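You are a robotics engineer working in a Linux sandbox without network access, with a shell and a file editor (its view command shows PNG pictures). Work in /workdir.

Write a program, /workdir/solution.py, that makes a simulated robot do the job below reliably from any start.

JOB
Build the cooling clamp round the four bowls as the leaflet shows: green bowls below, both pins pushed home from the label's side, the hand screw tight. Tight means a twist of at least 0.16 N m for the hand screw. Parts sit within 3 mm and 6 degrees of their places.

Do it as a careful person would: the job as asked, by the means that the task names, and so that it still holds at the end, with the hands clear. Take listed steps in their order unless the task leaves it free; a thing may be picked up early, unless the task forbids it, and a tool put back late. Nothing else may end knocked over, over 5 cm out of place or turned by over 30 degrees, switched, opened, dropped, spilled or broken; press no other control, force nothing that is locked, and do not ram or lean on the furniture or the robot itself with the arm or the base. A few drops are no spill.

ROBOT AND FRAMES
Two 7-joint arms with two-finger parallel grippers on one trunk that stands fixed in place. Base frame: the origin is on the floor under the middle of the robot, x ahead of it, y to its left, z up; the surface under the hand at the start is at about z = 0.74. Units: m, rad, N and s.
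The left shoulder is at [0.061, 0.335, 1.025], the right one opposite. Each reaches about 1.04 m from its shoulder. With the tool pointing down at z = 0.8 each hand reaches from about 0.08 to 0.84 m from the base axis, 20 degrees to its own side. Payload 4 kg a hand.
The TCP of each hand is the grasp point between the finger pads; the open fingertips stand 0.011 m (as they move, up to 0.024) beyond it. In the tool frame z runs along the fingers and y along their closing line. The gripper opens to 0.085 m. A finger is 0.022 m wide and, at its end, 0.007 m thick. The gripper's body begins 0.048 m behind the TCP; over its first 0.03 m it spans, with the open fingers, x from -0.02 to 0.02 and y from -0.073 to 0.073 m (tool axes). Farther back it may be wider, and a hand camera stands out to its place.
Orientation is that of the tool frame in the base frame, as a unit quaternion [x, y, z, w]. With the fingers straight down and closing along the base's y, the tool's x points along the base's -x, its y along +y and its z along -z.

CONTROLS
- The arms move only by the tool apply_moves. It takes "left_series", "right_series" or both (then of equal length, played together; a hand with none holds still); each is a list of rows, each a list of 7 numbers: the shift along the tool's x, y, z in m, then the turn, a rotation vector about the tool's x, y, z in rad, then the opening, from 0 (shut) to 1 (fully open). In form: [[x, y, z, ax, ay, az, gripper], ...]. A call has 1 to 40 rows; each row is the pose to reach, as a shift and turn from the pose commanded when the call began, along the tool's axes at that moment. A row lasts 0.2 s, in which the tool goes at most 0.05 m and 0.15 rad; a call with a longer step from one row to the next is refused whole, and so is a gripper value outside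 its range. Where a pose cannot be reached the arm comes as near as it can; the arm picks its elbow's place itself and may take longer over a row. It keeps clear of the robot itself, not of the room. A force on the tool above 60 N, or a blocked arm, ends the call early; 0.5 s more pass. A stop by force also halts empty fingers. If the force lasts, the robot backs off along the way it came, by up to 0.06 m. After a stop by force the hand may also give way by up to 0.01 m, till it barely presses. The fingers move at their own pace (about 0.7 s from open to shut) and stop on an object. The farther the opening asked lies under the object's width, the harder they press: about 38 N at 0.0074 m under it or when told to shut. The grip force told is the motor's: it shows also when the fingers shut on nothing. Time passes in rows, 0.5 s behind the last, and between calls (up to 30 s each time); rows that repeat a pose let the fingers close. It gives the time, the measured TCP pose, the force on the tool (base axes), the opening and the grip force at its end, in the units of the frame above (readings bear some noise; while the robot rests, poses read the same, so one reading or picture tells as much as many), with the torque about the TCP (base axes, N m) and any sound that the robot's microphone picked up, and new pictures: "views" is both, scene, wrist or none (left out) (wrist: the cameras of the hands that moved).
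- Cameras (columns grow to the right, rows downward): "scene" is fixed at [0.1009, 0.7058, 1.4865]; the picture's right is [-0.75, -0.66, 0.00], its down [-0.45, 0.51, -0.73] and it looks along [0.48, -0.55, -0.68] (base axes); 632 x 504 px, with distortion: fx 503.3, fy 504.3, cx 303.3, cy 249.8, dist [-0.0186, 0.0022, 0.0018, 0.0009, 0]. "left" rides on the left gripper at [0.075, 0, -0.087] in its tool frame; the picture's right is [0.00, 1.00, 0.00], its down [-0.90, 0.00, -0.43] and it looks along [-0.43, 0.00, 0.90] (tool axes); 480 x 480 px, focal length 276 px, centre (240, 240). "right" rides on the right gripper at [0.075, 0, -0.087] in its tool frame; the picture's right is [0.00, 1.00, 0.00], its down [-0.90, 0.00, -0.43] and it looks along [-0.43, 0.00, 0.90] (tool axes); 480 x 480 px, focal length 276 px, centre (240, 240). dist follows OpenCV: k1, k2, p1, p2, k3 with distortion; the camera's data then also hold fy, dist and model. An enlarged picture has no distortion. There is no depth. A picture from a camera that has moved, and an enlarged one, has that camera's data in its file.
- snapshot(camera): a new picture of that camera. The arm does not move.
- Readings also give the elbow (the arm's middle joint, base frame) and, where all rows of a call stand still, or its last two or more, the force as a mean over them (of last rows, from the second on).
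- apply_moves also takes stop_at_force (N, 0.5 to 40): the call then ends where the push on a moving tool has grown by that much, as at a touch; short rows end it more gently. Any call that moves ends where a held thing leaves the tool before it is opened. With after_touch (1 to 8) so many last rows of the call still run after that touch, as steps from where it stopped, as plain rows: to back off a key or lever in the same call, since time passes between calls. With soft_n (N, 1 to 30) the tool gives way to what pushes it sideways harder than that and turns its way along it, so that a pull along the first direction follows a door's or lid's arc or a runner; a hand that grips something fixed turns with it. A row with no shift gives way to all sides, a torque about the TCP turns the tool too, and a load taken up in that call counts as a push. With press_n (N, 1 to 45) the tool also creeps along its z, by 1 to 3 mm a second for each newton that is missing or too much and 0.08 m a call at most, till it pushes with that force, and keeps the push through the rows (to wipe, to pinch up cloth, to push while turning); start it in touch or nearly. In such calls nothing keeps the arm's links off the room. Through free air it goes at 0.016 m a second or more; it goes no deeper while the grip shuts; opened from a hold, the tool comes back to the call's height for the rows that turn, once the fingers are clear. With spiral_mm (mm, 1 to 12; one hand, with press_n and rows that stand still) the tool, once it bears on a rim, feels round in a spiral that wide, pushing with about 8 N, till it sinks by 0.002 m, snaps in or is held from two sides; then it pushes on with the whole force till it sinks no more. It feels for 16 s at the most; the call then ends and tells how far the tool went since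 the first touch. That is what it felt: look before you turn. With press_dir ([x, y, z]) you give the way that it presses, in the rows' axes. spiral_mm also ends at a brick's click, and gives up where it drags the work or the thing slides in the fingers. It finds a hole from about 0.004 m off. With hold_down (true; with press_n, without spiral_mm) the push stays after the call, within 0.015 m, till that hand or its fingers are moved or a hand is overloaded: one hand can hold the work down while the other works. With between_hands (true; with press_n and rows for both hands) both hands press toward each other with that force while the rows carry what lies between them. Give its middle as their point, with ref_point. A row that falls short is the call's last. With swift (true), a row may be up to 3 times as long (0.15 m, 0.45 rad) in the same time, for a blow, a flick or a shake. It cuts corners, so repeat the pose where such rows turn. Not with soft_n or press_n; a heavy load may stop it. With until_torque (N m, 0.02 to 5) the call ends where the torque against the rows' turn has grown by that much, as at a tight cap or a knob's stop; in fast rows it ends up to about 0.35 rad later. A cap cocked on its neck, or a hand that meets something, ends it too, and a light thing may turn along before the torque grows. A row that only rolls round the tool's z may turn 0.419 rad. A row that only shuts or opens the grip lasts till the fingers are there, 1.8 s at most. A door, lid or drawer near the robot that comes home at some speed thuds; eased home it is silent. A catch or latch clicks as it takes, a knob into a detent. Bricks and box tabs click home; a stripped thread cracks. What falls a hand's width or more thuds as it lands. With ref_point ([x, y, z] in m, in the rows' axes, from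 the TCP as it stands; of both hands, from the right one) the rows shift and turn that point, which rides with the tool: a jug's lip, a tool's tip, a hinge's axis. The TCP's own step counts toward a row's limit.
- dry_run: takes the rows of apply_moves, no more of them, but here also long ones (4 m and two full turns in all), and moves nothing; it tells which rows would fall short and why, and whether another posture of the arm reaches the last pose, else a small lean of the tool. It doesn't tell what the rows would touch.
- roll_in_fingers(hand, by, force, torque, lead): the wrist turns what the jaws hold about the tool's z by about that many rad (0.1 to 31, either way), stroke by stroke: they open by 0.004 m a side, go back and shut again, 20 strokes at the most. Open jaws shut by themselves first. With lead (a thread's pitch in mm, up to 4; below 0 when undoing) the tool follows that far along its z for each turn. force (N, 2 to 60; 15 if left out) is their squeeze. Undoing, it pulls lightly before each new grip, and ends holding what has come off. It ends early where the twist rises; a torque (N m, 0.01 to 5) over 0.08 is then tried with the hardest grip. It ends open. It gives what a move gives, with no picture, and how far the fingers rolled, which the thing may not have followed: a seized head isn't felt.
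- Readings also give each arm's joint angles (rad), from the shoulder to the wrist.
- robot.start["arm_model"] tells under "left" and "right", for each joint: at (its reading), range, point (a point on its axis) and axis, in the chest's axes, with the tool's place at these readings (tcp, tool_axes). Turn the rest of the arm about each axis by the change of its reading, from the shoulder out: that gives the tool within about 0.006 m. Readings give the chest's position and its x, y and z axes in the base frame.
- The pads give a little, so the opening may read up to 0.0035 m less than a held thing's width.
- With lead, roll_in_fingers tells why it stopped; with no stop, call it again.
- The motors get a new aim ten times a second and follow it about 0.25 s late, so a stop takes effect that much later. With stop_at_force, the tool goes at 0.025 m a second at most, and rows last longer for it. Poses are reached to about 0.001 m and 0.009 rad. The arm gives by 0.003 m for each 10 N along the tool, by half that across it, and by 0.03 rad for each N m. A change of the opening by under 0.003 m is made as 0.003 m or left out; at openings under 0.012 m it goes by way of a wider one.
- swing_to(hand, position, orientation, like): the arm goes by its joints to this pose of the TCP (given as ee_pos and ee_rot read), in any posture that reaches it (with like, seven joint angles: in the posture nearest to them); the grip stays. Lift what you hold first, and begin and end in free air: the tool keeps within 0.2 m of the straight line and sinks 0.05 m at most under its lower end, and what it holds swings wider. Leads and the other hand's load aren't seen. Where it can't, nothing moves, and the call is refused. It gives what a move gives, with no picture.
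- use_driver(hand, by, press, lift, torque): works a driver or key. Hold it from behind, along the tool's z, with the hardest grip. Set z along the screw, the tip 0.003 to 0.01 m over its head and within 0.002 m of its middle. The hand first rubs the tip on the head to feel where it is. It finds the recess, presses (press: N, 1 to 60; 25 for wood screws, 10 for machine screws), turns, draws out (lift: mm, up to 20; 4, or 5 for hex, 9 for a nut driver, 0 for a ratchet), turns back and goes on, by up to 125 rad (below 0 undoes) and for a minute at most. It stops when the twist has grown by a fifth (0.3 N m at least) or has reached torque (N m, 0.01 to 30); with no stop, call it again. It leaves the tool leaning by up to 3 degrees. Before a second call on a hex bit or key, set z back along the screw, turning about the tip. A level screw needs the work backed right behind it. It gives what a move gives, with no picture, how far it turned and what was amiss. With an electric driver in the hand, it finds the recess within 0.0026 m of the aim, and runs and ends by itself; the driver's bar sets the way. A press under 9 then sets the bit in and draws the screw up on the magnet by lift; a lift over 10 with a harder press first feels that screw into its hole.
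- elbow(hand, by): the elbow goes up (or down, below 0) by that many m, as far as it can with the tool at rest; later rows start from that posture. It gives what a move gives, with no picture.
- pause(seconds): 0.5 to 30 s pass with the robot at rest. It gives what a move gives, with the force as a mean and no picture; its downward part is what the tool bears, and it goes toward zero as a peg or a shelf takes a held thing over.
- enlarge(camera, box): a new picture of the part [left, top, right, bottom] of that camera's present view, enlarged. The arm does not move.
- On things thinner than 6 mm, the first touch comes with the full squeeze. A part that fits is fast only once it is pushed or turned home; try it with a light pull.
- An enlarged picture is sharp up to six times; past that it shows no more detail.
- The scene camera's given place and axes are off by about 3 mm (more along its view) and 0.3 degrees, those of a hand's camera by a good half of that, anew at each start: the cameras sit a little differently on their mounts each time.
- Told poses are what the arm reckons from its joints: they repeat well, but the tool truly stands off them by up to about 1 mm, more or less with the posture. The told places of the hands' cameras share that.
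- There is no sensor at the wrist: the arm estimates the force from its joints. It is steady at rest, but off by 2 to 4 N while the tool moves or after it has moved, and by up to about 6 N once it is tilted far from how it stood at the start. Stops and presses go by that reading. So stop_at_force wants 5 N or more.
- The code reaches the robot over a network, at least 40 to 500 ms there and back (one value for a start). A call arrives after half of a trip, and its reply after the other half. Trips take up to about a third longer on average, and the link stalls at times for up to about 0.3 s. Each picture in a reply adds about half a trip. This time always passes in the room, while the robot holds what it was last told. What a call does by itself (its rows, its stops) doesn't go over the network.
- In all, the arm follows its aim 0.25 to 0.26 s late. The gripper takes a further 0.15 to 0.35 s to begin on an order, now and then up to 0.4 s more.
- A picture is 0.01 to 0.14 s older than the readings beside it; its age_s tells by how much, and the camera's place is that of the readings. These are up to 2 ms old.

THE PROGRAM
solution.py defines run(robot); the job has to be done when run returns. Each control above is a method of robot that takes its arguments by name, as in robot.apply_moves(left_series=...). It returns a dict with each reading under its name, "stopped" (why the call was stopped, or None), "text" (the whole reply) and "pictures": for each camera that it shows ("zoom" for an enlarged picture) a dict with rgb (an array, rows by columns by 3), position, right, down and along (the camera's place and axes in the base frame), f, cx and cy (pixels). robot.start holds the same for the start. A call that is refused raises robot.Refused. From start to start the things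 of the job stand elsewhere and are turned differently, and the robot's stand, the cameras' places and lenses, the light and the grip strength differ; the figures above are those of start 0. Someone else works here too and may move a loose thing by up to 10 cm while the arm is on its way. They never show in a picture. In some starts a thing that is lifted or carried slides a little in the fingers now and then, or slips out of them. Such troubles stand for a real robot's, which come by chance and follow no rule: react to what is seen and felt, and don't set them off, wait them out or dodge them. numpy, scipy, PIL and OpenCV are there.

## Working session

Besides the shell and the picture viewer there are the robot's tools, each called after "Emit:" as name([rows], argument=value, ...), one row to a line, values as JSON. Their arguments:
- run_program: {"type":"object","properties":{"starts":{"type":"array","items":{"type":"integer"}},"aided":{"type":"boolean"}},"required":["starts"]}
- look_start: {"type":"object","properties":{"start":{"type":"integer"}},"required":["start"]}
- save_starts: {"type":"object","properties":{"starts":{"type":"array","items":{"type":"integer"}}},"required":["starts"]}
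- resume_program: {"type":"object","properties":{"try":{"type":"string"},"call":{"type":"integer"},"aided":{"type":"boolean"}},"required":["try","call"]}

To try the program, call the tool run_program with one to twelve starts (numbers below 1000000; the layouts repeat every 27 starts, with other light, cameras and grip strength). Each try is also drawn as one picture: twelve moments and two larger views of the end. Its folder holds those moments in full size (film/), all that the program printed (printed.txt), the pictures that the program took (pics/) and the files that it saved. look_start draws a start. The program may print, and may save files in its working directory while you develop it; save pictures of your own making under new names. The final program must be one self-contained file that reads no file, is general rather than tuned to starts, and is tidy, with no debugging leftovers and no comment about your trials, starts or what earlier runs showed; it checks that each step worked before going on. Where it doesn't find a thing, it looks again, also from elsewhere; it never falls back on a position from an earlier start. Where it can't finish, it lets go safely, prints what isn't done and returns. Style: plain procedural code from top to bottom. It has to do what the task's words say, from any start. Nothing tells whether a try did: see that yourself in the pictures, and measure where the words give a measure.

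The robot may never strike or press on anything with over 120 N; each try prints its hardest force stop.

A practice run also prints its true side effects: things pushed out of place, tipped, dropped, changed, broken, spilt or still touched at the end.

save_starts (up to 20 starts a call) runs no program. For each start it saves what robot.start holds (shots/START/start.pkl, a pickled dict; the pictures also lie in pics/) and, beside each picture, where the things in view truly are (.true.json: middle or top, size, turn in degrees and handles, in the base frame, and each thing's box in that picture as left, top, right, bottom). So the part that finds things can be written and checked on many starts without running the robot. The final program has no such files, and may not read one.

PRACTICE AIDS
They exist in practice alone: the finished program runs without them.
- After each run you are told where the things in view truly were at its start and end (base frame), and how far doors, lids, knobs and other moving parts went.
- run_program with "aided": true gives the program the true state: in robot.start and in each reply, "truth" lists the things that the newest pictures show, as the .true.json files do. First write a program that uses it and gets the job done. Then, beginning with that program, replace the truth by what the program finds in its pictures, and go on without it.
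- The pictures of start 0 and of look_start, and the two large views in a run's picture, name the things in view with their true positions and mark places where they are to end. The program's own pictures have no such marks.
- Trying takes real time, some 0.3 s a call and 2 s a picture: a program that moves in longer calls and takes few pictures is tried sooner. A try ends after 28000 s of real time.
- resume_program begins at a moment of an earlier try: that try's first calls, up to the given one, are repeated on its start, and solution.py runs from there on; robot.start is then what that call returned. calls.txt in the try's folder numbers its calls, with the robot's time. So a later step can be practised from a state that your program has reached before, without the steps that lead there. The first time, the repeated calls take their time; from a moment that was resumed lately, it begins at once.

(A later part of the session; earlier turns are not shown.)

```bash
cd /workdir; cat dev/src/f_steps.py; cat dev/build.sh
```

```text
# ---------------------------------------------------------------- picking parts up

# For each kind of part: the opening with which to come, and the least and most gap while it is held.
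GAPS = {"rod": (0.026, 0.007, 0.013), "green bowl": (0.0255, 0.003, 0.016), "gold bowl": (0.0255, 0.003, 0.016),
        "former": (0.06, 0.031, 0.04), "yoke": (0.054, 0.028, 0.036), "pin": (0.027, 0.0095, 0.016),
        "screw": (0.06, 0.031, 0.043)}


def levelled(pose):
    """The pose without its turn about its own axis."""
    lean = np.cross(Z, pose[:3, 2])
    return frame(pose[:3, 3], turn(lean / (np.linalg.norm(lean) + 1e-9), tilt(pose)))


def lengthwise(pose):
    """A frame on a lying part with x toward its tip and y level."""
    across = unit(np.cross(Z, -pose[:3, 2]))
    return frame(pose[:3, 3], np.array([-pose[:3, 2], across, np.cross(-pose[:3, 2], across)]).T)


def end_for_end(rod):
    return rod @ frame(0.075 * Z, turn(X, 180))


def pinch(tip, yaw, pitch, gap, roll=0.0):
    """The tool's pose that has the middle of its fingertips at this point once they have closed to the gap."""
    return frame(tip, turn(X, roll) @ tool_axes(yaw, pitch)) @ frame(-fingertip(gap) * Z)


def holds_of(thing, hand):
    """The ways for a hand to take hold of a thing so that it can build it in: (cost, tool pose)."""
    kind, pose, side = thing["kind"], thing["pose"], SIDE[hand]
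    if kind == "rod" and abs(pose[2, 2]) > 0.8:
        top = carry(pose if pose[2, 2] > 0 else end_for_end(pose), 0.068 * Z)
        return [(abs(yaw) / 40, frame(top, tool_axes(yaw, 20))) for yaw in range(-90, 91, 15)]
    if kind == "rod":
        return [(cost + 40 * (pose[2, 3] - end[2, 3]).clip(0), lengthwise(end) @ pinch(tip, yaw, pitch, 0.01))
                for end in (pose @ frame(0.075 * Z), end_for_end(pose) @ frame(0.075 * Z))
                for cost, tip, yaw, pitch in ((0, (0.0165, 0, 0.0041), 180, -50), (1, (0.018, 0, 0.0027), 180, -40),
                                              (2, (0.019, 0, 0.001), 0, 30), (2, (0.019, 0, 0.001), 180, -30))]
    if kind == "pin":
        return [(cost, lengthwise(pose) @ pinch((x, 0, z), yaw, pitch, 0.013))
                for cost, x, z, yaw, pitch in ((0, -0.0115, -0.0062, 0, 25), (1, -0.0125, -0.0042, 0, 8))]
    if kind == "screw" and tilt(pose) > 35:
        return [(0, lengthwise(pose) @ pinch((0.013, 0, -0.005), yaw, pitch, 0.038))
                for yaw, pitch in ((0, 58), (180, -58))]
    if kind == "screw":
        poses = [pose @ frame(0.007 * Z, tool_axes(yaw, 15)) @ frame(-0.002 * X) for yaw in range(0, 360, 60)]
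        return [(abs(lean_and_yaw(hand, hold)[1]) / 60, hold) for hold in poses]
    if kind == "yoke":
        return [(abs(pitch + 25) / 10, pose @ pinch(-0.0075 * Z, yaw, pitch, 0.032))
                for yaw in (90, -90) for pitch in (-25, -35)]
    if kind == "former":
        return [(abs(yaw) / 60, levelled(pose) @ frame(-0.002 * Z, tool_axes(yaw, 12))) for yaw in range(-120, 121, 15)]
    rims = [frame(0.062 * heading(angle) + 0.0005 * Z, tool_axes(angle - 90 * side, 0, -48 * side))
            for angle in range(0, 360, 10)]
    return [(abs(wrapped(bearing(rim[:3, 3]) - 180)) / 120, levelled(pose) @ rim @ frame(-0.0015 * Z)) for rim in rims]


def makeshift_holds_of(thing, hand):
    """Ways to take hold of a small part that are only good for moving it into the open."""
    kind, pose = thing["kind"], thing["pose"]
    if kind not in ("rod", "pin", "screw") or abs(pose[2, 2]) > 0.85:
        return []
    spots = {"rod": (-0.005, -0.02, -0.0375, -0.055, -0.07), "pin": (-0.017, -0.009), "screw": (0, 0.007)}[kind]
    return [(abs(pitch) / 30 + abs(roll) / 10, lengthwise(pose) @ pinch((x, 0, z), yaw, pitch, GAPS[kind][1], roll))
            for x, yaw, roll in itertools.product(spots, (0, 180), (-30, -15, 0, 15, 30))
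            for z, pitch in ((-0.003, 0), (-0.001, 20), (-0.001, -20))]


def plan_grasp(thing, hands):
    """Gives the hand, its pose, and whether that hold is one for building the thing in."""
    kind, pose = thing["kind"], thing["pose"]
    left_of_base = pose[1, 3] - state["base"][1, 3]
    nearer = "left" if left_of_base > (-0.06 if kind == "yoke" or "bowl" in kind else 0.06) else "right"
    solids = obstacles(thing) + [s for s in state["holders"] if flat(s.mean(0) - middle_of(kind, pose)) > 0.008]
    for holds, takers in ((holds_of, hands), (makeshift_holds_of, HANDS)):
        options = [(cost + 3 * (hand != nearer), hand, hold) for hand in takers for cost, hold in holds(thing, hand)]
        with contextlib.suppress(RuntimeError):
            return *best_option(options, GAPS[kind][0], solids, 0.04), holds is holds_of
    raise RuntimeError(f"no hand gets at the {kind}")


def gripping(hand, kind):
    return GAPS[kind][1] < finger_gap(hand) < GAPS[kind][2]


def held_pose(hand):
    return tool_pose(hand) @ state["load"][hand]["pose"]


def held_solids(hand):
    return solids_of(state["load"][hand]["kind"], held_pose(hand))


def check_load(hand):
    load = state["load"][hand]
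    if load and finger_gap(hand) < 0.002:
        state["lost"][load["kind"]] = middle_of(load["kind"], held_pose(hand))
        state["load"][hand] = None
        raise RuntimeError(f"the {load['kind']} has slipped out of the fingers")


def centred_between_pads(kind, in_hand):
    """Closing fingers bring a part's axis into their middle plane."""
    axis = in_hand[:3, 1 if kind == "yoke" else 2]
    swing = np.cross(axis, unit(axis * [1, 0, 1]))
    return frame(in_hand[:3, 3] * [1, 0, 1], Rotation.from_rotvec(swing).as_matrix() @ in_hand[:3, :3])


def fetch(thing, hands):
    """Looks at a thing from close by and takes hold of it. Gives the hand that holds it."""
    kind, planned_for = thing["kind"], thing["pose"]
    hand, grasp, proper = plan_grasp(thing, hands)
    state["opening"][hand] = GAPS[kind][0] / 0.085
    aside = 0.045 * np.sign(grasp[2, 1] + 0.2 * (grasp[:3, 1] @ (tool_pose(hand) - grasp)[:3, 3]))
    views = []
    for offset in ((-0.03, aside, -0.09), (-0.03, 0, -0.06)):
        travel(hand, with_room(hand, within_reach(hand, raised(grasp @ frame(offset), 0.015))))
        views.append(look_at(hand, thing, 0.015))
    if not (measure(views[1:], thing, 0.005, GOOD_FIT - 0.2) and measure(views, thing, 0.003, GOOD_FIT - 0.17)):
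        raise RuntimeError(f"the {kind} is no longer where it was")
    grasp = thing["pose"] @ np.linalg.inv(planned_for) @ grasp

    glide(hand, grasp @ frame(-0.04 * Z), step=0.02)
    settle(hand, grasp @ frame(-0.032 * Z))
    glide(hand, grasp, step=0.004, stop_at_force=10)
    arrived = is_at(hand, grasp, 0.005, 3)
    if arrived:
        set_gap(hand, 0)
    if not arrived or not gripping(hand, kind):
        set_gap(hand, GAPS[kind][0])
        glide(hand, grasp @ frame(-0.05 * Z), step=0.015)
        raise RuntimeError(f"the fingers did not get hold of the {kind}")

    in_hand = np.linalg.inv(tool_pose(hand)) @ thing["pose"]
    if kind == "rod" and np.linalg.norm(in_hand[:3, 3]) < np.linalg.norm(end_for_end(in_hand)[:3, 3]):
        in_hand = end_for_end(in_hand)
    if "bowl" not in kind:
        in_hand = centred_between_pads(kind, in_hand)
    forget(thing)
    state["load"][hand] = {"kind": kind, "pose": in_hand, "taken at": tool_pose(hand), "tries left": 3 * proper}
    return hand


def lift(hand):
    glide(hand, raised(tool_pose(hand), 0.04), step=0.008)
    check_load(hand)


def lower(hand, goal, force=9):
    """Goes down to the goal gently. Gives how far above it the tool stopped."""
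    glide(hand, goal, step=0.002, stop_at_force=force)
    check_load(hand)
    return tool_pose(hand)[2, 3] - goal[2, 3]


def relax(hand):
    """Gives way until the hand hardly presses on anything."""
    for _ in range(4):
        if np.linalg.norm(force_on(hand)) > 6:
            glide(hand, frame(0.0004 * force_on(hand)) @ tool_pose(hand), step=0.003)


def let_go(hand, retreat):
    """Opens the fingers a little and draws the hand back."""
    state["load"][hand] = None
    set_gap(hand, finger_gap(hand) + 0.014)
    glide(hand, frame(retreat) @ tool_pose(hand), step=0.01)


def set_down(hand):
    """Sets the held part down where the board has most room, the way up that it was when it was taken."""
    load, points = state["load"][hand], loaded_hand_points(hand)
    board = state["surroundings"][0].mean(0)
    spots = board + np.array(list(itertools.product(np.linspace(-0.1, 0.1, 7), np.linspace(-0.39, 0.39, 27), [0])))
    clutter = np.vstack(obstacles()[len(SURROUNDINGS):] + state["holders"] + [drum(0.07, 0, 0, state["base"][:3, 3])])
    room = np.linalg.norm(spots[:, None, :2] - clutter[:, :2], axis=2).min(1).clip(0, 0.09)
    costs = 2 * np.linalg.norm(spots - tool_pose(hand)[:3, 3], axis=1) + 60 * (0.09 - room)
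    options = []
    for number, yaw in itertools.product(np.argsort(costs)[:8], range(0, 360, 30)):
        pose = frame(0 * Z, turn(Z, yaw) @ load["taken at"][:3, :3])
        pose[:2, 3] = (spots[number] - middle_of(load["kind"], pose @ load["pose"]))[:2]
        pose[2, 3] = state["board"] - carry(pose, points)[:, 2].min()
        options.append((costs[number] + abs(lean_and_yaw(hand, pose)[1]) / 90, hand, pose))
    pose = best_option(options, finger_gap(hand) + 0.014, obstacles() + state["holders"])[1]
    travel(hand, raised(pose, 0.025))
    lower(hand, raised(pose, -0.008), 6)
    state["lost"][load["kind"]] = middle_of(load["kind"], held_pose(hand))
    let_go(hand, 0.01 * Z - 0.04 * tool_pose(hand)[:3, 2])


# ---------------------------------------------------------------- seeing how a part sits in the fingers

# Ever larger slides between the pads. Each has a handicap, the drop (m) and the swing (degrees) from which
# the fit starts, and the shift and the swing that it may add.
SLIDES = [(0, 0, 0, 0.0012, 1), (0.06, 0, 0, 0.004, 4), (0.12, 0, 0, 0.009, 9)] + [
    (0.13, drop, swing, 0.0025, 4) for drop in np.arange(-0.01, 0.026, 0.005) for swing in range(-24, 25, 8)]


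def look_at_load(hand):
    view = behind_obstacles(look(hand, held_solids(hand), 0.015))
    check_load(hand)
    return view


def look_past_load(hand):
    return behind(look(hand), held_solids(hand))


def look_from_side(hand):
    """The other hand's view of the held part, shifted so that both cameras agree on where the base is."""
    helper, thing = other(hand), thing_at(state["load"][hand]["kind"], held_pose(hand))
    yaws = [yaw for yaw in np.arange(-50, 51, 25) - 90 * SIDE[helper] if abs(heading(yaw) @ tool_pose(hand)[:3, 1]) > 0.7]
    go_to_see(helper, thing, 0.3, (45, 55), yaws, range(-90, 91, 45))
    seen, support = fit_base(behind(look(helper), solids_of_hand(hand)), state["base"], 0.004)
    view = look_at(helper, thing, 0.03)
    view["eye"] += (state["base"] - seen)[:3, 3] * (support > GOOD_FIT)
    return behind(behind_obstacles(view), solids_of_hand(hand))


def fit_load(hand, views, slides, needed):
    """Takes the held part's pose from the views, with as small a slide as will do. Tells whether it shows there."""
    load, tool, supposed = state["load"][hand], tool_pose(hand), held_pose(hand)
    kind, (x, y, z), pads = load["kind"], tool[:3, :3].T, carry(tool, 0.012 * Z)
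    best = needed
    for handicap, drop, swung, shift, swing in slides:
        if best < 1 - handicap:
            pose = frame(pads + drop * (y[2] * y - Z), turn(y, swung)) @ frame(-pads) @ supposed
            turns = {"screw": [15 * pose[:3, 2]], "yoke": [0.5 * Z], "former": [x], "pin": [Z], "rod": [0.5 * x]}
            ways = freedoms([shift * x, shift * z, (0.002 if "bowl" in kind else 0.0005) * y],
                            [swing * y] + turns.get(kind, [(1 + swing) * x, 3 * z]))
            ways[:, :3] += np.cross(ways[:, 3:], pose[:3, 3] - pads)
            pose, support = fit_part(views, kind, pose, ways)
            if support - handicap > best:
                best, load["pose"] = support - handicap, np.linalg.inv(tool) @ pose
    return best > needed


def measure_load(hand, doubt=False):
    """Finds how the part sits in the fingers now. A thin one that may have slid also needs a look from the side."""
    kind, views = state["load"][hand]["kind"], []
    if kind in ("rod", "pin"):
        if not doubt and fit_load(hand, [look_at_load(hand)], SLIDES[:1], 0.8):
            return
        glide(hand, raised(tool_pose(hand), 0.02 * (kind == "rod")), step=0.01)
        with contextlib.suppress(RuntimeError):
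            views.append(look_from_side(hand))
    views.append(look_at_load(hand))
    if not fit_load(hand, views, SLIDES, 0.5):
        raise RuntimeError(f"it does not show how the {kind} sits in the fingers")
    if len(views) > 1:
        fit_load(hand, views[1:], SLIDES[:1], 0.5)


# ---------------------------------------------------------------- bringing parts to their places
# A place is the pose that a part is to have in the base's frame.

def tool_for(hand, place):
    """The tool's pose that puts the held part at a place."""
    return state["base"] @ place @ np.linalg.inv(state["load"][hand]["pose"])


def aim_for(hand, place):
    """The tool's pose that puts a round held part at a place, turned about its axis as it is now."""
    offset = (state["base"] @ place)[:3, :3].T @ held_pose(hand)[:3, :3]
    spin = np.degrees(np.arctan2(offset[1, 0] - offset[0, 1], offset[0, 0] + offset[1, 1]))
    return tool_for(hand, place @ frame(0 * Z, turn(Z, spin)))


def hover(hand, place, height, yaw, spins=range(0, 360, 10), solids=None, doubt=False):
    """Brings the held part above its place, with the hand's yaw near the one asked, and measures part and base."""
    load = state["load"][hand]
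    for _ in range(4):
        poses = [tool_for(hand, place @ frame(0 * Z, turn(Z, spin))) for spin in spins]
        options = [(min(abs(lean_and_yaw(hand, pose)[1] - yaw) / 25, 5) + 4 * abs(pose[2, 1]), hand, pose)
                   for pose in poses]
        travel(hand, raised(best_option(options, finger_gap(hand) + 0.014, solids or obstacles())[1], height))
        view = look_past_load(hand)
        if update_base(view):
            supposed = np.vstack(solids_of(load["kind"], load["pose"]))
            measure_load(hand, doubt)
            if np.abs(np.vstack(solids_of(load["kind"], load["pose"])) - supposed).max() < 0.008:
                return
        elif not find_base(view):
            search_base()
    raise RuntimeError("the part and the base do not hold still")


def feel_for_hole(hand, direction):
    rows = [[0.0] * 6 + [state["opening"][hand]]] * 5
    command("apply_moves", **{hand + "_series": rows}, press_n=12, spiral_mm=5,
            press_dir=list(direction @ tool_pose(hand)[:3, :3]))
    check_load(hand)


def thread_on(hand, place, depth, aim):
    """Lowers the held part into its hole or over its tenons, which it first meets `depth` above its place."""
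    for attempt in range(3):
        settle(hand, raised(aim(hand, place), depth + 0.007))
        measure_load(hand, doubt=attempt > 0)
< truncated lines 304-330 >
...d(aim_for(hand, place), above_rods - 0.023))
    measure_load(hand)
    goal = aim_for(hand, place)
    settle(hand, raised(goal, above_rods - 0.025))
    if lower(hand, raised(goal, 0.02 if built_solids(["green bowl"]) else 0.003), 7) > 0.012:
        lift(hand)
        raise RuntimeError("something is in the bowl's way")
    let_go(hand, 0.035 * unit((tool_pose(hand) - state["base"])[:3, 3] * [1, 1, 0]) + 0.02 * Z)
    glide(hand, raised(tool_pose(hand), 0.025))


def stack_offset(view):
    """How far the view shows the top bowl's rim off the base's middle, or None if it does not show."""
    place = [place for kind, place in state["built"] if "bowl" in kind][-1]
    ways = freedoms([0.003 * X, 0.003 * Y, 0.002 * Z], [X, Y])
    rim, support = fit_part([behind(view, built_solids(["rod"]))], "gold bowl", state["base"] @ place, ways)
    return (rim - state["base"])[:3, 3] * [1, 1, 0] if support > GOOD_FIT else None


def put_former(hand, place):
    """Presses the former into the bowls, and pushes their stack to the middle with it. It has 3 mm of play in them."""
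    hover(hand, place, 0.05, 0)
    settle(hand, raised(aim_for(hand, place), 0.028))
    measure_load(hand)
    goal = aim_for(hand, place)
    settle(hand, raised(goal, 0.024))
    seat = raised(goal, lower(hand, raised(goal, -0.01), 15) - 0.01)
    settle(hand, raised(seat, 0.0035))
    stroke, last_way = 0.003, 0 * X
    for _ in range(5):
        view = look(hand)
        check_load(hand)
        update_base(behind(view, held_solids(hand)))
        offset, goal = stack_offset(view), aim_for(hand, place)
        goal[2, 3] = seat[2, 3] + 0.0035
        if offset is None or flat(offset) < 0.001:
            break
        stroke, last_way = np.clip(stroke - offset @ last_way, 0.002, 0.006), -unit(offset)
        glide(hand, frame(stroke * last_way) @ goal, step=0.001)
    settle(hand, goal)
    let_go(hand, 0.04 * Z)


def put_yoke(hand, place):
    hover(hand, frame(-0.045 * X) @ place, 0.045, 90 * SIDE[hand], spins=(0, 180))
    place = place @ frame(0 * Z, turn(Z, 180 * (held_pose(hand)[:3, 0] @ state["base"][:3, 0] < 0)))
    thread_on(hand, place, 0.034, tool_for)


def back_up_yoke(place):
    """Sets the left hand's fingers against the far side of the yoke, astride the spot where the pin comes out."""
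    fork = state["base"] @ frame((0.0275, *place[1:3, 3]), tool_axes(180, 0, 30)) @ frame(-0.003 * Z)
    behind_tip = frame(0.022 * state["base"][:3, 0]) @ fork
    state["opening"]["left"] = 0.013 / 0.085
    travel("left", raised(behind_tip, 0.015))
    settle("left", behind_tip)
    settle("left", fork)
    if not is_at("left", fork, 0.003, 3):
        raise RuntimeError("the left hand does not get behind the yoke")


def leave_yoke():
    away = frame(0.024 * state["base"][:3, 0]) @ tool_pose("left")
    glide("left", away, raised(away, 0.05), step=0.012)
    park("left")


def squeeze(*stages):
    """Moves the hands toward each other along the pin. A stage is how far the right and the left hand go in it.

    The arms give like springs, so to go a little farther than the parts allow is to push harder.
    """
    ends = np.cumsum([(0, 0), *stages], axis=0)
    path = np.vstack([np.linspace(a, b, 2 + int(np.abs(b - a).max() / 0.003))[1:] for a, b in zip(ends, ends[1:])])
    rows = {hand + "_series": rows_for(hand, [frame(-SIDE[hand] * way * state["base"][:3, 0]) @ tool_pose(hand)
                                              for way in [*ways, ways[-1]]])
            for hand, ways in zip(("right", "left"), path.T)}
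    command("apply_moves", **rows)


def drive_pin(distance, give):
    """Pushes the pin in by the distance and then against its seat, and takes the load off again."""
    squeeze((0.008, 0.008), (distance, 0), (give - 0.008, give - 0.008))
    squeeze((-give, -give))


def start_pin(place):
    """Lines the held pin up and pushes it with little force, until its tip is seen to be in the tenon."""
    for attempt in range(4):
        settle("right", aim_for("right", frame((-0.052, 0, 0.001)) @ place))
        if attempt == 3 or not fit_load("right", [look_at_load("right")], SLIDES[:1], 0.6):
            raise RuntimeError("the pin does not go into the tenon")
        update_base(look_past_load("right"))
        settle("right", aim_for("right", frame(-0.047 * X) @ place))
        if attempt:
            glide("right", aim_for("right", frame(-0.036 * X) @ place), step=0.003, stop_at_force=6)
            feel_for_hole("right", state["base"][:3, 0])
        squeeze((0.009, 0), (0.008, 0.008), (0.008, 0))
        squeeze((-0.006, -0.008))
        check_load("right")
        if update_base(look_past_load("right")):
            fit_load("right", [look_at_load("right")], SLIDES[:3], 0.6)
            if in_tenon(held_pose("right")):
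                return
        glide("right", frame(-0.015 * state["base"][:3, 0]) @ tool_pose("right"), step=0.003)


def put_pin(hand, place):
    """Pushes the pin most of the way in by its head, and then home with the fingertips."""
    hover(hand, frame(-0.063 * X) @ place, 0.004, 0, spins=range(0, 360, 5), doubt=True)
    try:
        back_up_yoke(place)
        start_pin(place)
        drive_pin((aim_for(hand, place) - tool_pose(hand))[:3, 3] @ state["base"][:3, 0] - 0.012, 0.008)
        let_go(hand, 0.03 * Z)
        press_home(place)
    finally:
        leave_yoke()


def press_home(place):
    """Feels for the head of a pin that is in its tenon with the shut fingertips, and presses it home."""
    ahead = state["base"][:3, 0]
    home = state["base"] @ pinch(place[:3, 3] + (-0.0285, 0, -0.004), 0, 15, 0)
    start = frame(-0.046 * ahead) @ home
    state["opening"]["right"] = 0.0
    glide("right", raised(start, 0.03), raised(start, 0.025), step=0.012)
    settle("right", start)
    glide("right", home, step=0.004, stop_at_force=6)
    drive_pin((home - tool_pose("right"))[:3, 3] @ ahead, 0.022)
    away = frame(-0.01 * ahead) @ tool_pose("right")
    glide("right", away, raised(away, 0.04), step=0.01)


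def press_pin(place):
    park("left")
    travel("right", state["base"] @ frame(place[:3, 3] + (-0.08, 0, 0.05), tool_axes(0, 15)))
    try:
        back_up_yoke(place)
        press_home(place)
    finally:
        leave_yoke()


def put_screw(hand, place):
    hover(hand, place, 0.025, 0)
    thread_on(hand, place, 0.013, aim_for)


# ---------------------------------------------------------------- checking the work

# How far a part may be seen off its place: sideways (m), in height (m) and in lean (degrees).
# The former centres and levels the bowls later on.
TOLERANCE = {"rod": (0.0025, 0.004, 5), "green bowl": (0.007, 0.007, 9), "gold bowl": (0.007, 0.007, 9),
             "former": (0.002, 0.005, 4), "yoke": (0.003, 0.006, 3), "pin": (0.0022, 0.004, 5),
             "screw": (0.003, 0.005, 6)}


def in_place(thing, place, slack=0.0):
    kind, pose = thing["kind"], np.linalg.inv(state["base"]) @ thing["pose"]
    miss = middle_of(kind, pose) - middle_of(kind, place)
    sideways, height, lean = TOLERANCE[kind]
    leans = tilt(np.linalg.inv(place) @ pose)
    if kind == "rod":
        leans = min(leans, 180 - leans)
    return flat(miss) < sideways + slack and abs(miss[2]) < height + slack and leans < lean


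def inspect(hand, kind, place):
    """Looks at a part that has just been put at its place. Gives it as it is found there, and the view."""
    thing = thing_at(kind, state["base"] @ place)
    state["things"].append(thing)
    try:
        go_to_see(hand, thing, 0.22 if kind in ("yoke", "rod") else 0.18, (30,) if kind == "rod" else (0,))
        view = behind(look(hand), solids_of(kind, thing["pose"]))
        if not update_base(view) and not find_base(view):
            search_base()
    finally:
        forget(thing)
    thing["pose"] = state["base"] @ place
    view = look_at(hand, thing, 0.025 if kind in ("former", "pin") else 0.012)
    if not measure([view], thing, 0.004, GOOD_FIT - 0.1):
        state["lost"][kind] = thing["pose"][:3, 3]
        raise RuntimeError(f"the {kind} does not show at its place")
    state["things"].append(thing)
    return thing, view


def stack_centred(view, slack):
    offset = stack_offset(view)
    return offset is not None and flat(offset) < 0.002 + slack


# ---------------------------------------------------------------- the steps of the leaflet

def build_in(kind, place, put):
    """Fetches a part and puts it in, again and again until a look shows it in its place. Tells whether it is."""
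    hands = HANDS if kind != "pin" else ["right"]
    hand, thing = hands[0], None
    for attempt in range(12):
        state["whim"], slack = 0.3 * attempt, min(0.0003 * attempt, 0.0008)
        try:
            if not state["load"][hand]:
                thing = thing or search(kind, place) or search(kind, place)
                if thing is None:
                    return False
                if kind != "former" and in_place(thing, place, slack):
                    break
                if kind == "pin" and in_tenon(thing["pose"]):
                    hand = hands[0]
                    press_pin(place)
                    forget(thing)
                else:
                    hand = fetch(thing, hands)
                    lift(hand)
            load, thing = state["load"][hand], None
            if load and load["tries left"] == 0:
                set_down(hand)
                continue
            if load:
                load["tries left"] -= 1
                put(hand, place)
            thing, view = inspect(hand, kind, place)
            if in_place(thing, place, slack) and (kind != "former" or stack_centred(view, slack)):
                break
            print(f"The {kind} is not quite in its place.")
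        except RuntimeError as trouble:
            print(f"Trying again: {trouble}.")
            if thing:
                state["lost"][kind] = middle_of(kind, thing["pose"])
                forget(thing)
            thing = None
    else:
        return False
    forget(thing)
    state["built"].append((kind, place))
    state["whim"] = 0.0
    return True


def turn_knob(height):
    """Turns the hand screw in, with the TCP this high over the base. Gives the hand and whether the twist was reached."""
    grasps = [(0, hand, state["base"] @ frame(height * Z, tool_axes(90 * SIDE[hand]))) for hand in HANDS]
    hand, grasp = best_option(grasps, 0.06, [], 0.03)
    state["opening"][hand] = 0.06 / 0.085
    travel(hand, raised(grasp, 0.04))
    if not update_base(look(hand)):
        raise RuntimeError("the base does not show under the hand screw")
    grasp[:2, 3] = state["base"][:2, 3]
    settle(hand, raised(grasp, 0.02))
    glide(hand, grasp, step=0.004, stop_at_force=10)
    settle(hand, grasp)
    for _ in range(8):
        stopped = command("roll_in_fingers", hand=hand, by=20, force=25, lead=1.5, torque=0.28)["stopped"]
        if stopped:
            break
    set_gap(hand, 0.062)
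    glide(hand, raised(tool_pose(hand), 0.05), step=0.01)
    return hand, "torque asked for" in (stopped or "")


def tighten_screw():
    """Turns the knob until the twist is well over what counts as tight, and checks that the screw has gone down."""
    state["built"] = [(kind, place) for kind, place in state["built"] if kind != "screw"]
    place, top = frame(0.116 * Z), 0.125
    for attempt in range(4):
        state["whim"] = float(attempt)
        try:
            hand, tight = turn_knob(top + 0.007)
            screw = inspect(hand, "screw", place)[0]
            forget(screw)
            if tight and in_place(screw, place):
                return True
            top = np.clip((screw["pose"] - state["base"])[2, 3], 0.116, 0.125)
        except RuntimeError as trouble:
            print(f"Trying again: {trouble}.")
    return False


STEPS = ([(f"rod {i + 1}", "rod", frame(SOCKETS[i]), put_rod) for i in range(4)]
         + [(f"bowl {i + 1}", "green bowl" if i < 2 else "gold bowl", frame((0.0328 + 0.0042 * i) * Z), put_bowl)
            for i in range(4)]
         + [("former", "former", frame(0.074 * Z), put_former), ("yoke", "yoke", frame(0.096 * Z), put_yoke)]
         + [(f"pin {i + 1}", "pin", frame(POSTS[i] + (-0.016, 0, 0.1), turn(Y, -90)), put_pin) for i in range(2)]
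         + [("hand screw", "screw", frame(0.125 * Z), put_screw)])


def start_up(robot):
    """Calibrates the cameras, and finds the base and as many of the parts as show."""
    start = robot.start
    chest = frame(start["chest position"], np.transpose(start["chest axes"]))
    state.update(robot=robot, reading=dict(start), camera={}, base=None, things=[], built=[], holders=[], lost={},
                 surroundings=[], load=dict.fromkeys(HANDS), opening=dict.fromkeys(HANDS, 1.0), board=0.752, whim=0.0,
                 area=((0.3, 0.86), (-0.6, 0.75)), dice=np.random.default_rng(0),
                 posture={hand: start[hand + "_joint angles"] for hand in HANDS},
                 shoulder={hand: carry(chest, start["arm_model"][hand]["point"][1]) for hand in HANDS})
    calibrated = {hand: calibrate_camera(hand, start["pictures"][hand]) for hand in HANDS}
    if not any(find_base(hand_view(hand, start["pictures"][hand])) for hand in HANDS):
        search_base()
    state["surroundings"] = [carry(state["base"], solid) for solid in SURROUNDINGS]
    state["area"] = state["base"][:2, 3:] + [(-0.22, 0.31), (-0.55, 0.58)]
    for number, (hand, pose) in enumerate(lookouts()):
        if number < 3 or number < 8 and any(map(missing, COUNT)):
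            go_to_lookout(hand, pose)
            if not calibrated[hand]:
                calibrated[hand] = calibrate_camera(hand, command("snapshot", camera=hand)["pictures"][hand])
            take_stock(hand, COUNT)
    for thing in state["things"]:
        if thing["kind"] in HOLDERS:
            foot = middle_of(thing["kind"], thing["pose"]) * [1, 1, 0] + state["board"] * Z
            state["holders"].append(HOLDERS[thing["kind"]] + foot)


def run(robot):
    not_done = [name for name, *_ in STEPS] + ["tightening the hand screw"]
    try:
        start_up(robot)
        for _, kind, place, put in STEPS:
            if not build_in(kind, place, put):
                break
            not_done.pop(0)
        if len(not_done) == 1 and tighten_screw():
            not_done.pop(0)
    except RuntimeError as trouble:
        print(f"Giving up: {trouble}.")
    for hand in sorted(HANDS, key=lambda hand: not state["load"][hand]):
        with contextlib.suppress(RuntimeError):
            if state["load"][hand]:
                set_down(hand)
        with contextlib.suppress(RuntimeError):
            park(hand)
    print("Not done: " + ", ".join(not_done) + "." if not_done else "The clamp is built and the hand screw is tight.")
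#!/bin/bash
cd /workdir; if [ "$1" = final ]; then cat dev/src/*.py > solution.py; else cat dev/src/*.py dev/debug.py $1 > solution.py; fi; python3 -m py_compile solution.py && echo built $(wc -l < solution.py)
```

```bash
cd /workdir; sed -n 12,40p dev/src/e_stock.py; echo ......; sed -n 298,335p dev/src/f_steps.py; cat dev/debug.py; awk 'length>120{print FILENAME": "FNR": "length}' dev/src/*.py
```

```text
def thing_at(kind, pose):
    return {"kind": kind, "outline": LOOKS[kind][0], "pose": pose}


def spun(heights, axes, first, last, step):
    """Poses at these heights over the board, turned to a range of yaws."""
    return [frame((state["board"] + height) * Z, turn(Z, yaw) @ axes)
            for height in heights for yaw in range(first, last, step)]


def resting_ways(kind):
    """How a part may be at rest: (outline, poses), first as it is laid out and then as it may have fallen."""
    upright, outline = np.eye(3), LOOKS[kind][0]
    if kind == "rod":
        standing = spun([0], upright, 0, 1, 1)
        return [(standing_rod_outline, standing), (outline, standing + spun([0.01], turn(Y, -90), 0, 180, 4))]
    if kind == "former":
        return [(outline, spun([0.056], upright, 0, 1, 1)), (outline, spun([0.07, 0.085, 0.1], upright, 0, 1, 1))]
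    if kind == "yoke":
        return [(outline, spun([0.014], upright, -90, 90, 3)),
                (outline, spun([0.04, 0.07, 0.1, 0.13], upright, -90, 90, 5))]
    if kind == "pin":
        return [(outline, spun([0.014], turn(Y, -90), -24, 25, 12)),
                (outline, spun([0.01, 0.063], turn(Y, -88), 0, 360, 8))]
    if kind == "screw":
        return [(outline, spun([0.046], upright, 0, 60, 15)),
                (fallen_screw_outline, spun([0.022, 0.075], turn(Y, -63), 0, 360, 12))]
    leaning = [pose for height, lean in ((0.032, 16), (0.05, 20), (0.065, 35), (0.085, 25), (0.11, 25))
......

def thread_on(hand, place, depth, aim):
    """Lowers the held part into its hole or over its tenons, which it first meets `depth` above its place."""
    for attempt in range(3):
        settle(hand, raised(aim(hand, place), depth + 0.007))
        measure_load(hand, doubt=attempt > 0)
        goal = aim(hand, place)
        settle(hand, raised(goal, depth + 0.004))
        short = lower(hand, raised(goal, -0.002)) - 0.002
        if short > 0.6 * depth and attempt > 0:
            feel_for_hole(hand, -Z)
            short = tool_pose(hand)[2, 3] - goal[2, 3]
        if short < min(0.4 * depth, 0.005 + 0.003 * attempt):
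            let_go(hand, 0.04 * Z)
            return
        glide(hand, raised(tool_pose(hand), max(depth + 0.008 - short, 0.008)), step=0.005)
        check_load(hand)
        update_base(look_past_load(hand))
    raise RuntimeError("the part does not go down to its place")


def put_rod(hand, place):
    load = state["load"][hand]
    hover(hand, place, 0.05, 0, doubt=tilt(load["taken at"] @ load["pose"]) > 20)
    thread_on(hand, place, 0.024, aim_for)


def put_bowl(hand, place):
    """The finger under the rim cannot follow into a bowl below, so later bowls are let go a little higher."""
    above_rods = 0.112 - place[2, 3]
    posts_and_rods = solids_of("base", state["base"])[1:5] + built_solids(["rod"])
    hover(hand, place, above_rods + 0.006, 100 * SIDE[hand], solids=posts_and_rods)
    settle(hand, raised(aim_for(hand, place), above_rods - 0.023))
    measure_load(hand)
    goal = aim_for(hand, place)
    settle(hand, raised(goal, above_rods - 0.025))
    if lower(hand, raised(goal, 0.02 if built_solids(["green bowl"]) else 0.003), 7) > 0.012:
        lift(hand)


# ===== development wrapper (not part of the final program) =====
import pickle as _pk, time as _tm, traceback as _tb, sys as _sys
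_LOG = open('log.txt', 'w'); _V = []; _N = [0]
_NAME = {'base':'clamp base','rod':'guide rod','green bowl':'green foil bowl','gold bowl':'gold foil bowl','former':'wooden former','yoke':'yoke bar','pin':'locking pin','screw':'hand screw'}
_CEN = {'base':(0,0,.053),'rod':(0,0,.0375),'green bowl':(0,0,-.0155),'gold bowl':(0,0,-.0155),'former':(0,0,-.028),'yoke':(0,0,-.007),'pin':(0,0,-.016),'screw':(0,0,-.021)}
def _f(v, k=1000, d=1): return '[' + ' '.join(f'{x*k:.{d}f}' for x in np.ravel(v)) + ']'
def _log(*a):
    print(f"{_N[0]:3d} {state.get('reading',{}).get('time',0):6.1f}", *a, file=_LOG); _LOG.flush()
def _who(n=2, d=3):
    f = _sys._getframe(n); out = []
    while f and len(out) < d:
        if not f.f_code.co_name.startswith(('_', '<')): out.append(f.f_code.co_name)
        f = f.f_back
    return '<'.join(out)
_truth = [[]]; _LIMIT = 950
_command = command
def _cmd(name, **a):
    _N[0] += 1
    if _N[0] > _LIMIT: raise SystemError('call limit')
    r = _command(name, **a)
    if r.get('truth'): _truth[0] = r['truth']
    if name in ('snapshot', 'enlarge'): return r
    extra = [l for l in r['text'].split('\n') if l and not l.startswith(('left_','right_','chest','time','truth','every row','left joints','right joints'))]
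    if name == 'dry_run':
        if extra: _log('dry', extra)
        return r
    h = a.get('hand') or ('left' if 'left_series' in a else 'right')
    t = tool_pose(h)
    _log(h[0].upper(), _who(), len(a.get(h+'_series', ())), _f(t[:3,3]), 'yaw %.0f' % lean_and_yaw(h, t)[1], 'F', _f(force_on(h),1), 'gap %.1f/%.0f' % (finger_gap(h)*1000, r[h+'_grip_force']), ('J' + _f(r[h+'_joint angles'],1,1)) if 'travel' in _who() or name != 'apply_moves' else '', ('!! %s' % extra) if extra else '')
    if 'left_series' in a and 'right_series' in a:
        _log('R', '(both)', _f(tool_pose('right')[:3,3]), 'F', _f(force_on('right'),1), 'gap %.1f' % (finger_gap('right')*1000))
        if _SPY:
            _N[0] += 1; T = _command('snapshot', camera='scene').get('truth') or []
            _log('   truth', [(t['name'][-4:], _f(t['centre'],1000,0), t['yaw'], t['tilt']) for t in T if t['name'] in ('clamp base', 'locking pin')])
    return r
_SPY = False
command = _cmd
_hand_view = hand_view
def _hv(hand, picture):
    v = _hand_view(hand, picture); v['id'] = len(_V); v['truth'] = _truth[0]
    _V.append(dict(picture={k: (cv2.imencode('.png', x)[1] if k == 'rgb' else x) for k, x in picture.items()}, hand=hand, tool=tool_pose(hand), gap=finger_gap(hand), truth=_truth[0], who=_who(2, 5), call=_N[0], fits=[],
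                   state=_pk.loads(_pk.dumps({k: ([{a: (b.__name__ if callable(b) else b) for a, b in t.items() if a != 'views'} for t in x] if k == 'things' else x) for k, x in state.items() if k not in ('robot', 'reading')}))))
    return v
hand_view = _hv
_fit_part = fit_part
def _fp(views, kind, pose, ways, outline=None):
    p, s = _fit_part(views, kind, pose, ways, outline)
    c = carry(p, _CEN[kind]); T = [t for t in views[-1].get('truth') or [] if t['name'] == _NAME[kind]]
    e = ''
    if T:
        t = min(T, key=lambda t: np.linalg.norm(c - t['centre'])); e = f"err {_f(c - t['centre'])} truth {_f(t['centre'],1000,0)} y{t['yaw']:.0f} t{t['tilt']}"
    who = _who(2, 4)
    if not (who.startswith('measure<take_stock') and views[-1]['f'] < 280 ):
        _log('   fit', kind, who, 'v', [v.get('id') for v in views], 'sup %.2f' % s, 'moved', _f(p[:3,3] - pose[:3,3]), '%.1fdeg' % np.degrees(Rotation.from_matrix(p[:3,:3] @ pose[:3,:3].T).magnitude()), 'tilt %.1f' % tilt(p), e)
    for v in views:
        if 'id' in v: _V[v['id']]['fits'].append((kind, (outline or LOOKS[kind][0]).__name__, pose, p, s, ways, who))
    return p, s
fit_part = _fp
_CK = {}
def _snap(): return _pk.loads(_pk.dumps({k: ([{a: (b.__name__ if callable(b) else b) for a, b in t.items()} for t in x] if k == 'things' else {a: b for a, b in x.items() if a not in ('pictures', 'truth')} if k == 'reading' else x) for k, x in state.items() if k != 'robot'}))
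_build_in = build_in
def _bi(kind, place, put):
    name = next(s[0] for s in STEPS if s[2] is place)
    _CK[_N[0]] = (name, _snap()); _pk.dump(_CK, open('ck.pkl', 'wb'))
    _log('=====', name); _STEP[0] = name
    r = _build_in(kind, place, put)
    _log('===== result', name, r)
    return r
build_in = _bi; _STEP = [None]
_print = print
def _pr(*a, **k):
    if 'file' not in k: _log('PRINT', *a)
    _print(*a, **k)
print = _pr
_run = run
def run(robot):
    t0 = _tm.time(); c0 = _tm.process_time()
    try: _run(robot)
    except Exception:
        _log(_tb.format_exc()); _print(_tb.format_exc()[-600:])
    _log('END real %.0f cpu %.0f views %d' % (_tm.time() - t0, _tm.process_time() - c0, len(_V)))
    _pk.dump(_V, open('views.pkl', 'wb'))
dev/src/c_find.py: 19: 122
dev/src/d_motion.py: 120: 122
dev/src/d_motion.py: 169: 123
dev/src/d_motion.py: 309: 124
dev/src/e_stock.py: 127: 121
dev/src/e_stock.py: 235: 128
dev/src/f_steps.py: 216: 122
dev/src/f_steps.py: 571: 122
```

```bash
cd /workdir; cat dev/mock.py | head -150; nproc; ls runs | tail -15
```

```text
"""kinematic mock: exercises the code paths without the simulator"""
import sys; sys.path.insert(0,'/workdir/dev')
from lib import *
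import collections
def go(s,pslip,verbose=False):
    g=load(None); R=g['Rotation']; frame,turn,X,Y,Z=[g[k] for k in('frame','turn','X','Y','Z')]; st=g['state']; rng=np.random.default_rng(s)
    S=pickle.load(open(f'/workdir/shots/{s}/start.pkl','rb'))
    T={}
    for h in('scene','left','right'):
        for t in json.load(open(f'/workdir/shots/{s}/pics/000_{h}.true.json'))['things']: T[(t['name'],tuple(t['centre']))]=t
    y0=[t['centre'][1] for t in T.values() if t['name']=='clamp base'][0]
    W=[['rod',frame((.735,y0-.175-.055*i,.752))] for i in range(4)]+[['pin',frame((.503,y0-.185-.065*i,.767),turn(Y,-90))] for i in range(2)]
    W+=[['screw',frame((.505,y0-.33,.798))],['former',frame((.625,y0-.25,.808))],['yoke',frame((.71,y0,.766))]]
    W+=[[t['name'].replace('foil ',''),frame(np.add(t['centre'],(0,0,.0155)))] for t in T.values() if 'bowl' in t['name']]
    base=frame((.545,y0,.762)); mid=g['middle_of']
    class Rb:
        class Refused(Exception): pass
        start=S
        def __init__(s): s.P={h:frame(S[h+'_ee_pos'],R.from_quat(S[h+'_ee_rot']).as_matrix()) for h in('left','right')}; s.gap={'left':.085,'right':.085}; s.held={}; s.n=collections.Counter(); s.t=0
        def rep(s,**k):
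            r={'stopped':None,'text':'',**k}
            for h,P in s.P.items(): r.update({h+'_ee_pos':P[:3,3].tolist(),h+'_ee_rot':R.from_matrix(P[:3,:3]).as_quat(),h+'_finger_gap':s.gap[h],h+'_ft_force':[0,0,0],h+'_joint angles':[0,0,0,0,0,1.4+2*(P[2,2]>-.72)*-1,0]})
            return r
        def apply_moves(s,**a):
            s.n['move']+=1
            for h in s.P:
                rows=a.get(h+'_series')
                if not rows: continue
                assert len(rows)<=40; A=np.array(rows); s.t+=.2*len(rows)+.6; d=np.diff(np.vstack([np.zeros(7),A]),axis=0); assert np.linalg.norm(d[:,:3],axis=1).max()<.05
                q=R.from_rotvec(np.vstack([np.zeros(3),A[:,3:6]])); assert (q[:-1].inv()*q[1:]).magnitude().max()<.15
                s.P[h]=s.P[h]@frame(A[-1,:3],R.from_rotvec(A[-1,3:6]).as_matrix()); want=A[-1,6]*.085
                if h in s.held:
                    w,rel=s.held[h]; w[1]=s.P[h]@rel
                    if w[0]=='former' and abs(w[1][0,3]-.545)<.01: w[1][2,3]=max(w[1][2,3],.836)
                    if w[0]=='pin' and g['in_tenon'](w[1]): w[1][0,3]=min(w[1][0,3],.529)
                    if want>s.gap[h]: del s.held[h]; s.gap[h]=want
                    elif len(rows)>8 and 'stop_at_force' not in a and rng.random()<pslip:
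                        del s.held[h]; s.gap[h]=0; p=w[1][:3,3]*[1,1,0]+[*rng.normal(0,.03,2),0]; f=.752
                        if abs(p[0]-.545)<.12 and abs(p[1]-y0)<.15: p[0]=.545+.15*rng.choice([-1,1])
                        z,ax={'rod':(.005,turn(Y,-90)),'pin':(.0065,turn(Y,-86)),'screw':(.022,turn(Y,-63)),'former':(.056,np.eye(3)),'yoke':(.014,np.eye(3))}.get(w[0],(.0325,np.eye(3)))
                        w[1]=frame(p+(f+z)*Z,turn(Z,rng.uniform(0,360))@ax)
                        if verbose: print('  drop',w[0],w[1][:3,3])
                elif want==0 and s.gap[h]>0.02 and not A[:,:6].any():
                    tip=g['carry'](s.P[h],.015*Z); w=min(W,key=lambda w:min(np.linalg.norm(np.vstack(g['solids_of'](w[0],w[1]))-tip,axis=1))+.3*np.linalg.norm(mid(*w)-tip))
                    L=st['load'][g['other'](h)]
                    s.gap[h]=.032 if L else np.mean(g['GAPS'][w[0]][1:])
                    if not L: s.held[h]=(w,np.linalg.inv(s.P[h])@w[1])
                else: s.gap[h]=want
                tip=g['carry'](s.P[h],.0235*Z)
                for w in W:
                    if w[0]=='pin' and h=='right' and s.gap[h]<.003 and g['in_tenon'](w[1]) and np.abs(tip-w[1][:3,3])[1:].max()<.01: w[1][0,3]=min(max(w[1][0,3],tip[0]+.0285),.529)
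            return s.rep()
        def dry_run(s,**a): s.n['dry']+=1; return s.rep()
        def swing_to(s,hand,position,orientation,like):
            s.P[hand]=frame(position,R.from_quat(orientation).as_matrix()); s.n['swing']+=1; return s.rep()
        def roll_in_fingers(s,**a):
            [w for w in W if w[0]=='screw'][0][1]=base@frame(.116*Z); return s.rep(stopped='torque asked for')
        def pic(s,h):
            s.n['pic']+=1; c=st['camera'][h]; A=c['axes']@s.P[h][:3,:3].T
            return {**S['pictures'][h],'right':A[0],'down':A[1],'along':A[2]}
        def snapshot(s,camera): return s.rep(pictures={camera:s.pic(camera)})
        def enlarge(s,camera,box): return s.rep(pictures={'zoom':s.pic(camera)})
    def fit_part(views,kind,pose,ways,outline=None):
        if kind=='base': return base,1.
        assert np.isfinite(ways).all()
        c=[w for w in W if w[0]==kind]; w=min(c,key=lambda w:np.linalg.norm(mid(*w)-mid(kind,pose))-(w[1][2,3]*('bowl' in kind)))
        d=mid(*w)-mid(kind,pose); P=w[1].copy()
        if 'bowl' in kind and g['flat'](P[:3,3]-base[:3,3])<.01 and not st['load']['left']: P[2,3]=pose[2,3]
        return P,1.*(g['flat'](d)<.02)
    def scan(view,kind,outline,rests):
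        if kind=='base': return [(1,base)]
        g['_scan'](view,kind,outline,rests[:1])
        return [(1,w[1]) for w in W if w[0]==kind and (abs(w[1][2,2]-rests[0][2,2])<.2) and g['in_sight'](view,{'pose':w[1],'outline':outline})>.8]
    g['has_body']=lambda *a:True; g['_scan']=g['scan']; g['fit_part']=fit_part; g['scan']=scan
    r=Rb(); out=[]; g['print']=lambda *a: (out.append(' '.join(map(str,a))), verbose and print(*a))
    g['run'](r); print(s,dict(r.n),'t%.0f'%r.t,[o[:60] for o in out if 'slipped' not in o][:6],'slips',sum('slipped' in o for o in out))
if __name__=='__main__':
    for s in sys.argv[2:]: go(int(s),float(sys.argv[1]),len(sys.argv)==3)
2
021_start8
022_start12
023_start12
024_start19
024_start20
024_start21
024_start22
024_start23
024_start24
024_start25
024_start26
024_start31
024_start35
024_start41
024_start44
```

```bash
cd /workdir; grep -h "!!" runs/024_start*/log.txt | sed 's/.*!!//' | sed 's/[0-9.]\+/N/g' | sort | uniq -c | sort -rn | head -30; grep -B2 -A6 -h "left the" runs/024_start20/log.txt | cut -c1-250 | head -60
```

```text
     31  ["stopped in row N (right hand): the force on the tool changed by as much as was asked; the commanded pose now lies on the row's line, as far along as the tool got"]
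     18  ['fingers rolled: N', 'strokes: N']
      9  ['fingers rolled: N', 'strokes: N', 'stopped: the twist at the wrist rose to the torque asked for']
      4  ["stopped in row N (left hand): the force on the tool changed by as much as was asked; the commanded pose now lies on the row's line, as far along as the tool got"]
      3  ['stopped in row N (right hand): the held thing left the tool; the commanded pose is now the measured one']
      2  ['stopped in row N (left hand): the held thing left the tool; the commanded pose is now the measured one']
      2  ['right hand out of reach, approached as far as the arm can: row N (row N: the arm would meet the other arm; short by N m and N rad)']
      2  ['right hand out of reach, approached as far as the arm can: row N (row N: joint N at its end (N is at the shoulder); short by N m and N rad)']
      1  ['the right tool went since the first touch: [N, -N, -N]', 'stopped in row N (right hand): it sank and bears again, or is held from two sides; the commanded pose is now the measured one']
      1  ['the right tool went since the first touch: [-N, -N, -N]']
      1  ['the right tool went since the first touch: [-N, -N, -N]', 'stopped in row N (right hand): it sank and bears again, or is held from two sides; the commanded pose is now the measured one']
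      1  ['heard: thud']
      1  ['heard: thud', 'stopped in row N (left hand): the held thing left the tool; the commanded pose is now the measured one']
335  510.3 R glide<fetch<build_in 9 [617.9 -253.1 806.3] yaw -0 F [-1.9 0.1 -1.6] gap 60.4/0  
336  512.3 R set_gap<fetch<build_in 4 [618.6 -253.2 808.1] yaw -0 F [-2.2 1.0 2.6] gap 36.0/21  
337  514.5 R glide<lift<build_in 7 [617.7 -253.1 846.8] yaw -0 F [-1.9 0.7 -0.4] gap 25.1/0  !! ['stopped in row 7 (right hand): the held thing left the tool; the commanded pose is now the measured one']
339  519.6 R glide<travel<hover 22 [543.4 81.0 885.9] yaw -0 F [-0.5 -0.8 -0.9] gap 0.0/16 J[0.6 0.8 -0.3 1.2 0.4 1.0 2.1] 
339  519.6 PRINT Trying again: the former has slipped out of the fingers.
340  525.5 R glide<travel<go_to_lookout 21 [562.7 61.4 1052.0] yaw -90 F [-1.6 -0.1 0.0] gap 85.1/0 J[0.7 0.9 -0.0 0.4 0.0 1.8 0.9] 
342  525.5    fit former measure<take_stock<search<build_in v [106] sup 0.99 moved [-0.0 2.6 2.6] 0.2deg tilt 0.8 err [-0.6 -1.6 -0.3] truth [615 -246 780] y-89 t0
342  525.5    fit former measure<take_stock<search<build_in v [106] sup 0.99 moved [-0.0 0.1 0.1] 0.0deg tilt 0.8 err [-0.6 -1.4 -0.2] truth [615 -246 780] y-89 t0
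344  530.6 R glide<travel<go_to_see 16 [606.6 -222.9 946.5] yaw -75 F [-3.3 0.8 0.6] gap 85.1/0 J[0.4 0.7 0.0 1.3 0.3 1.2 1.4] 
```

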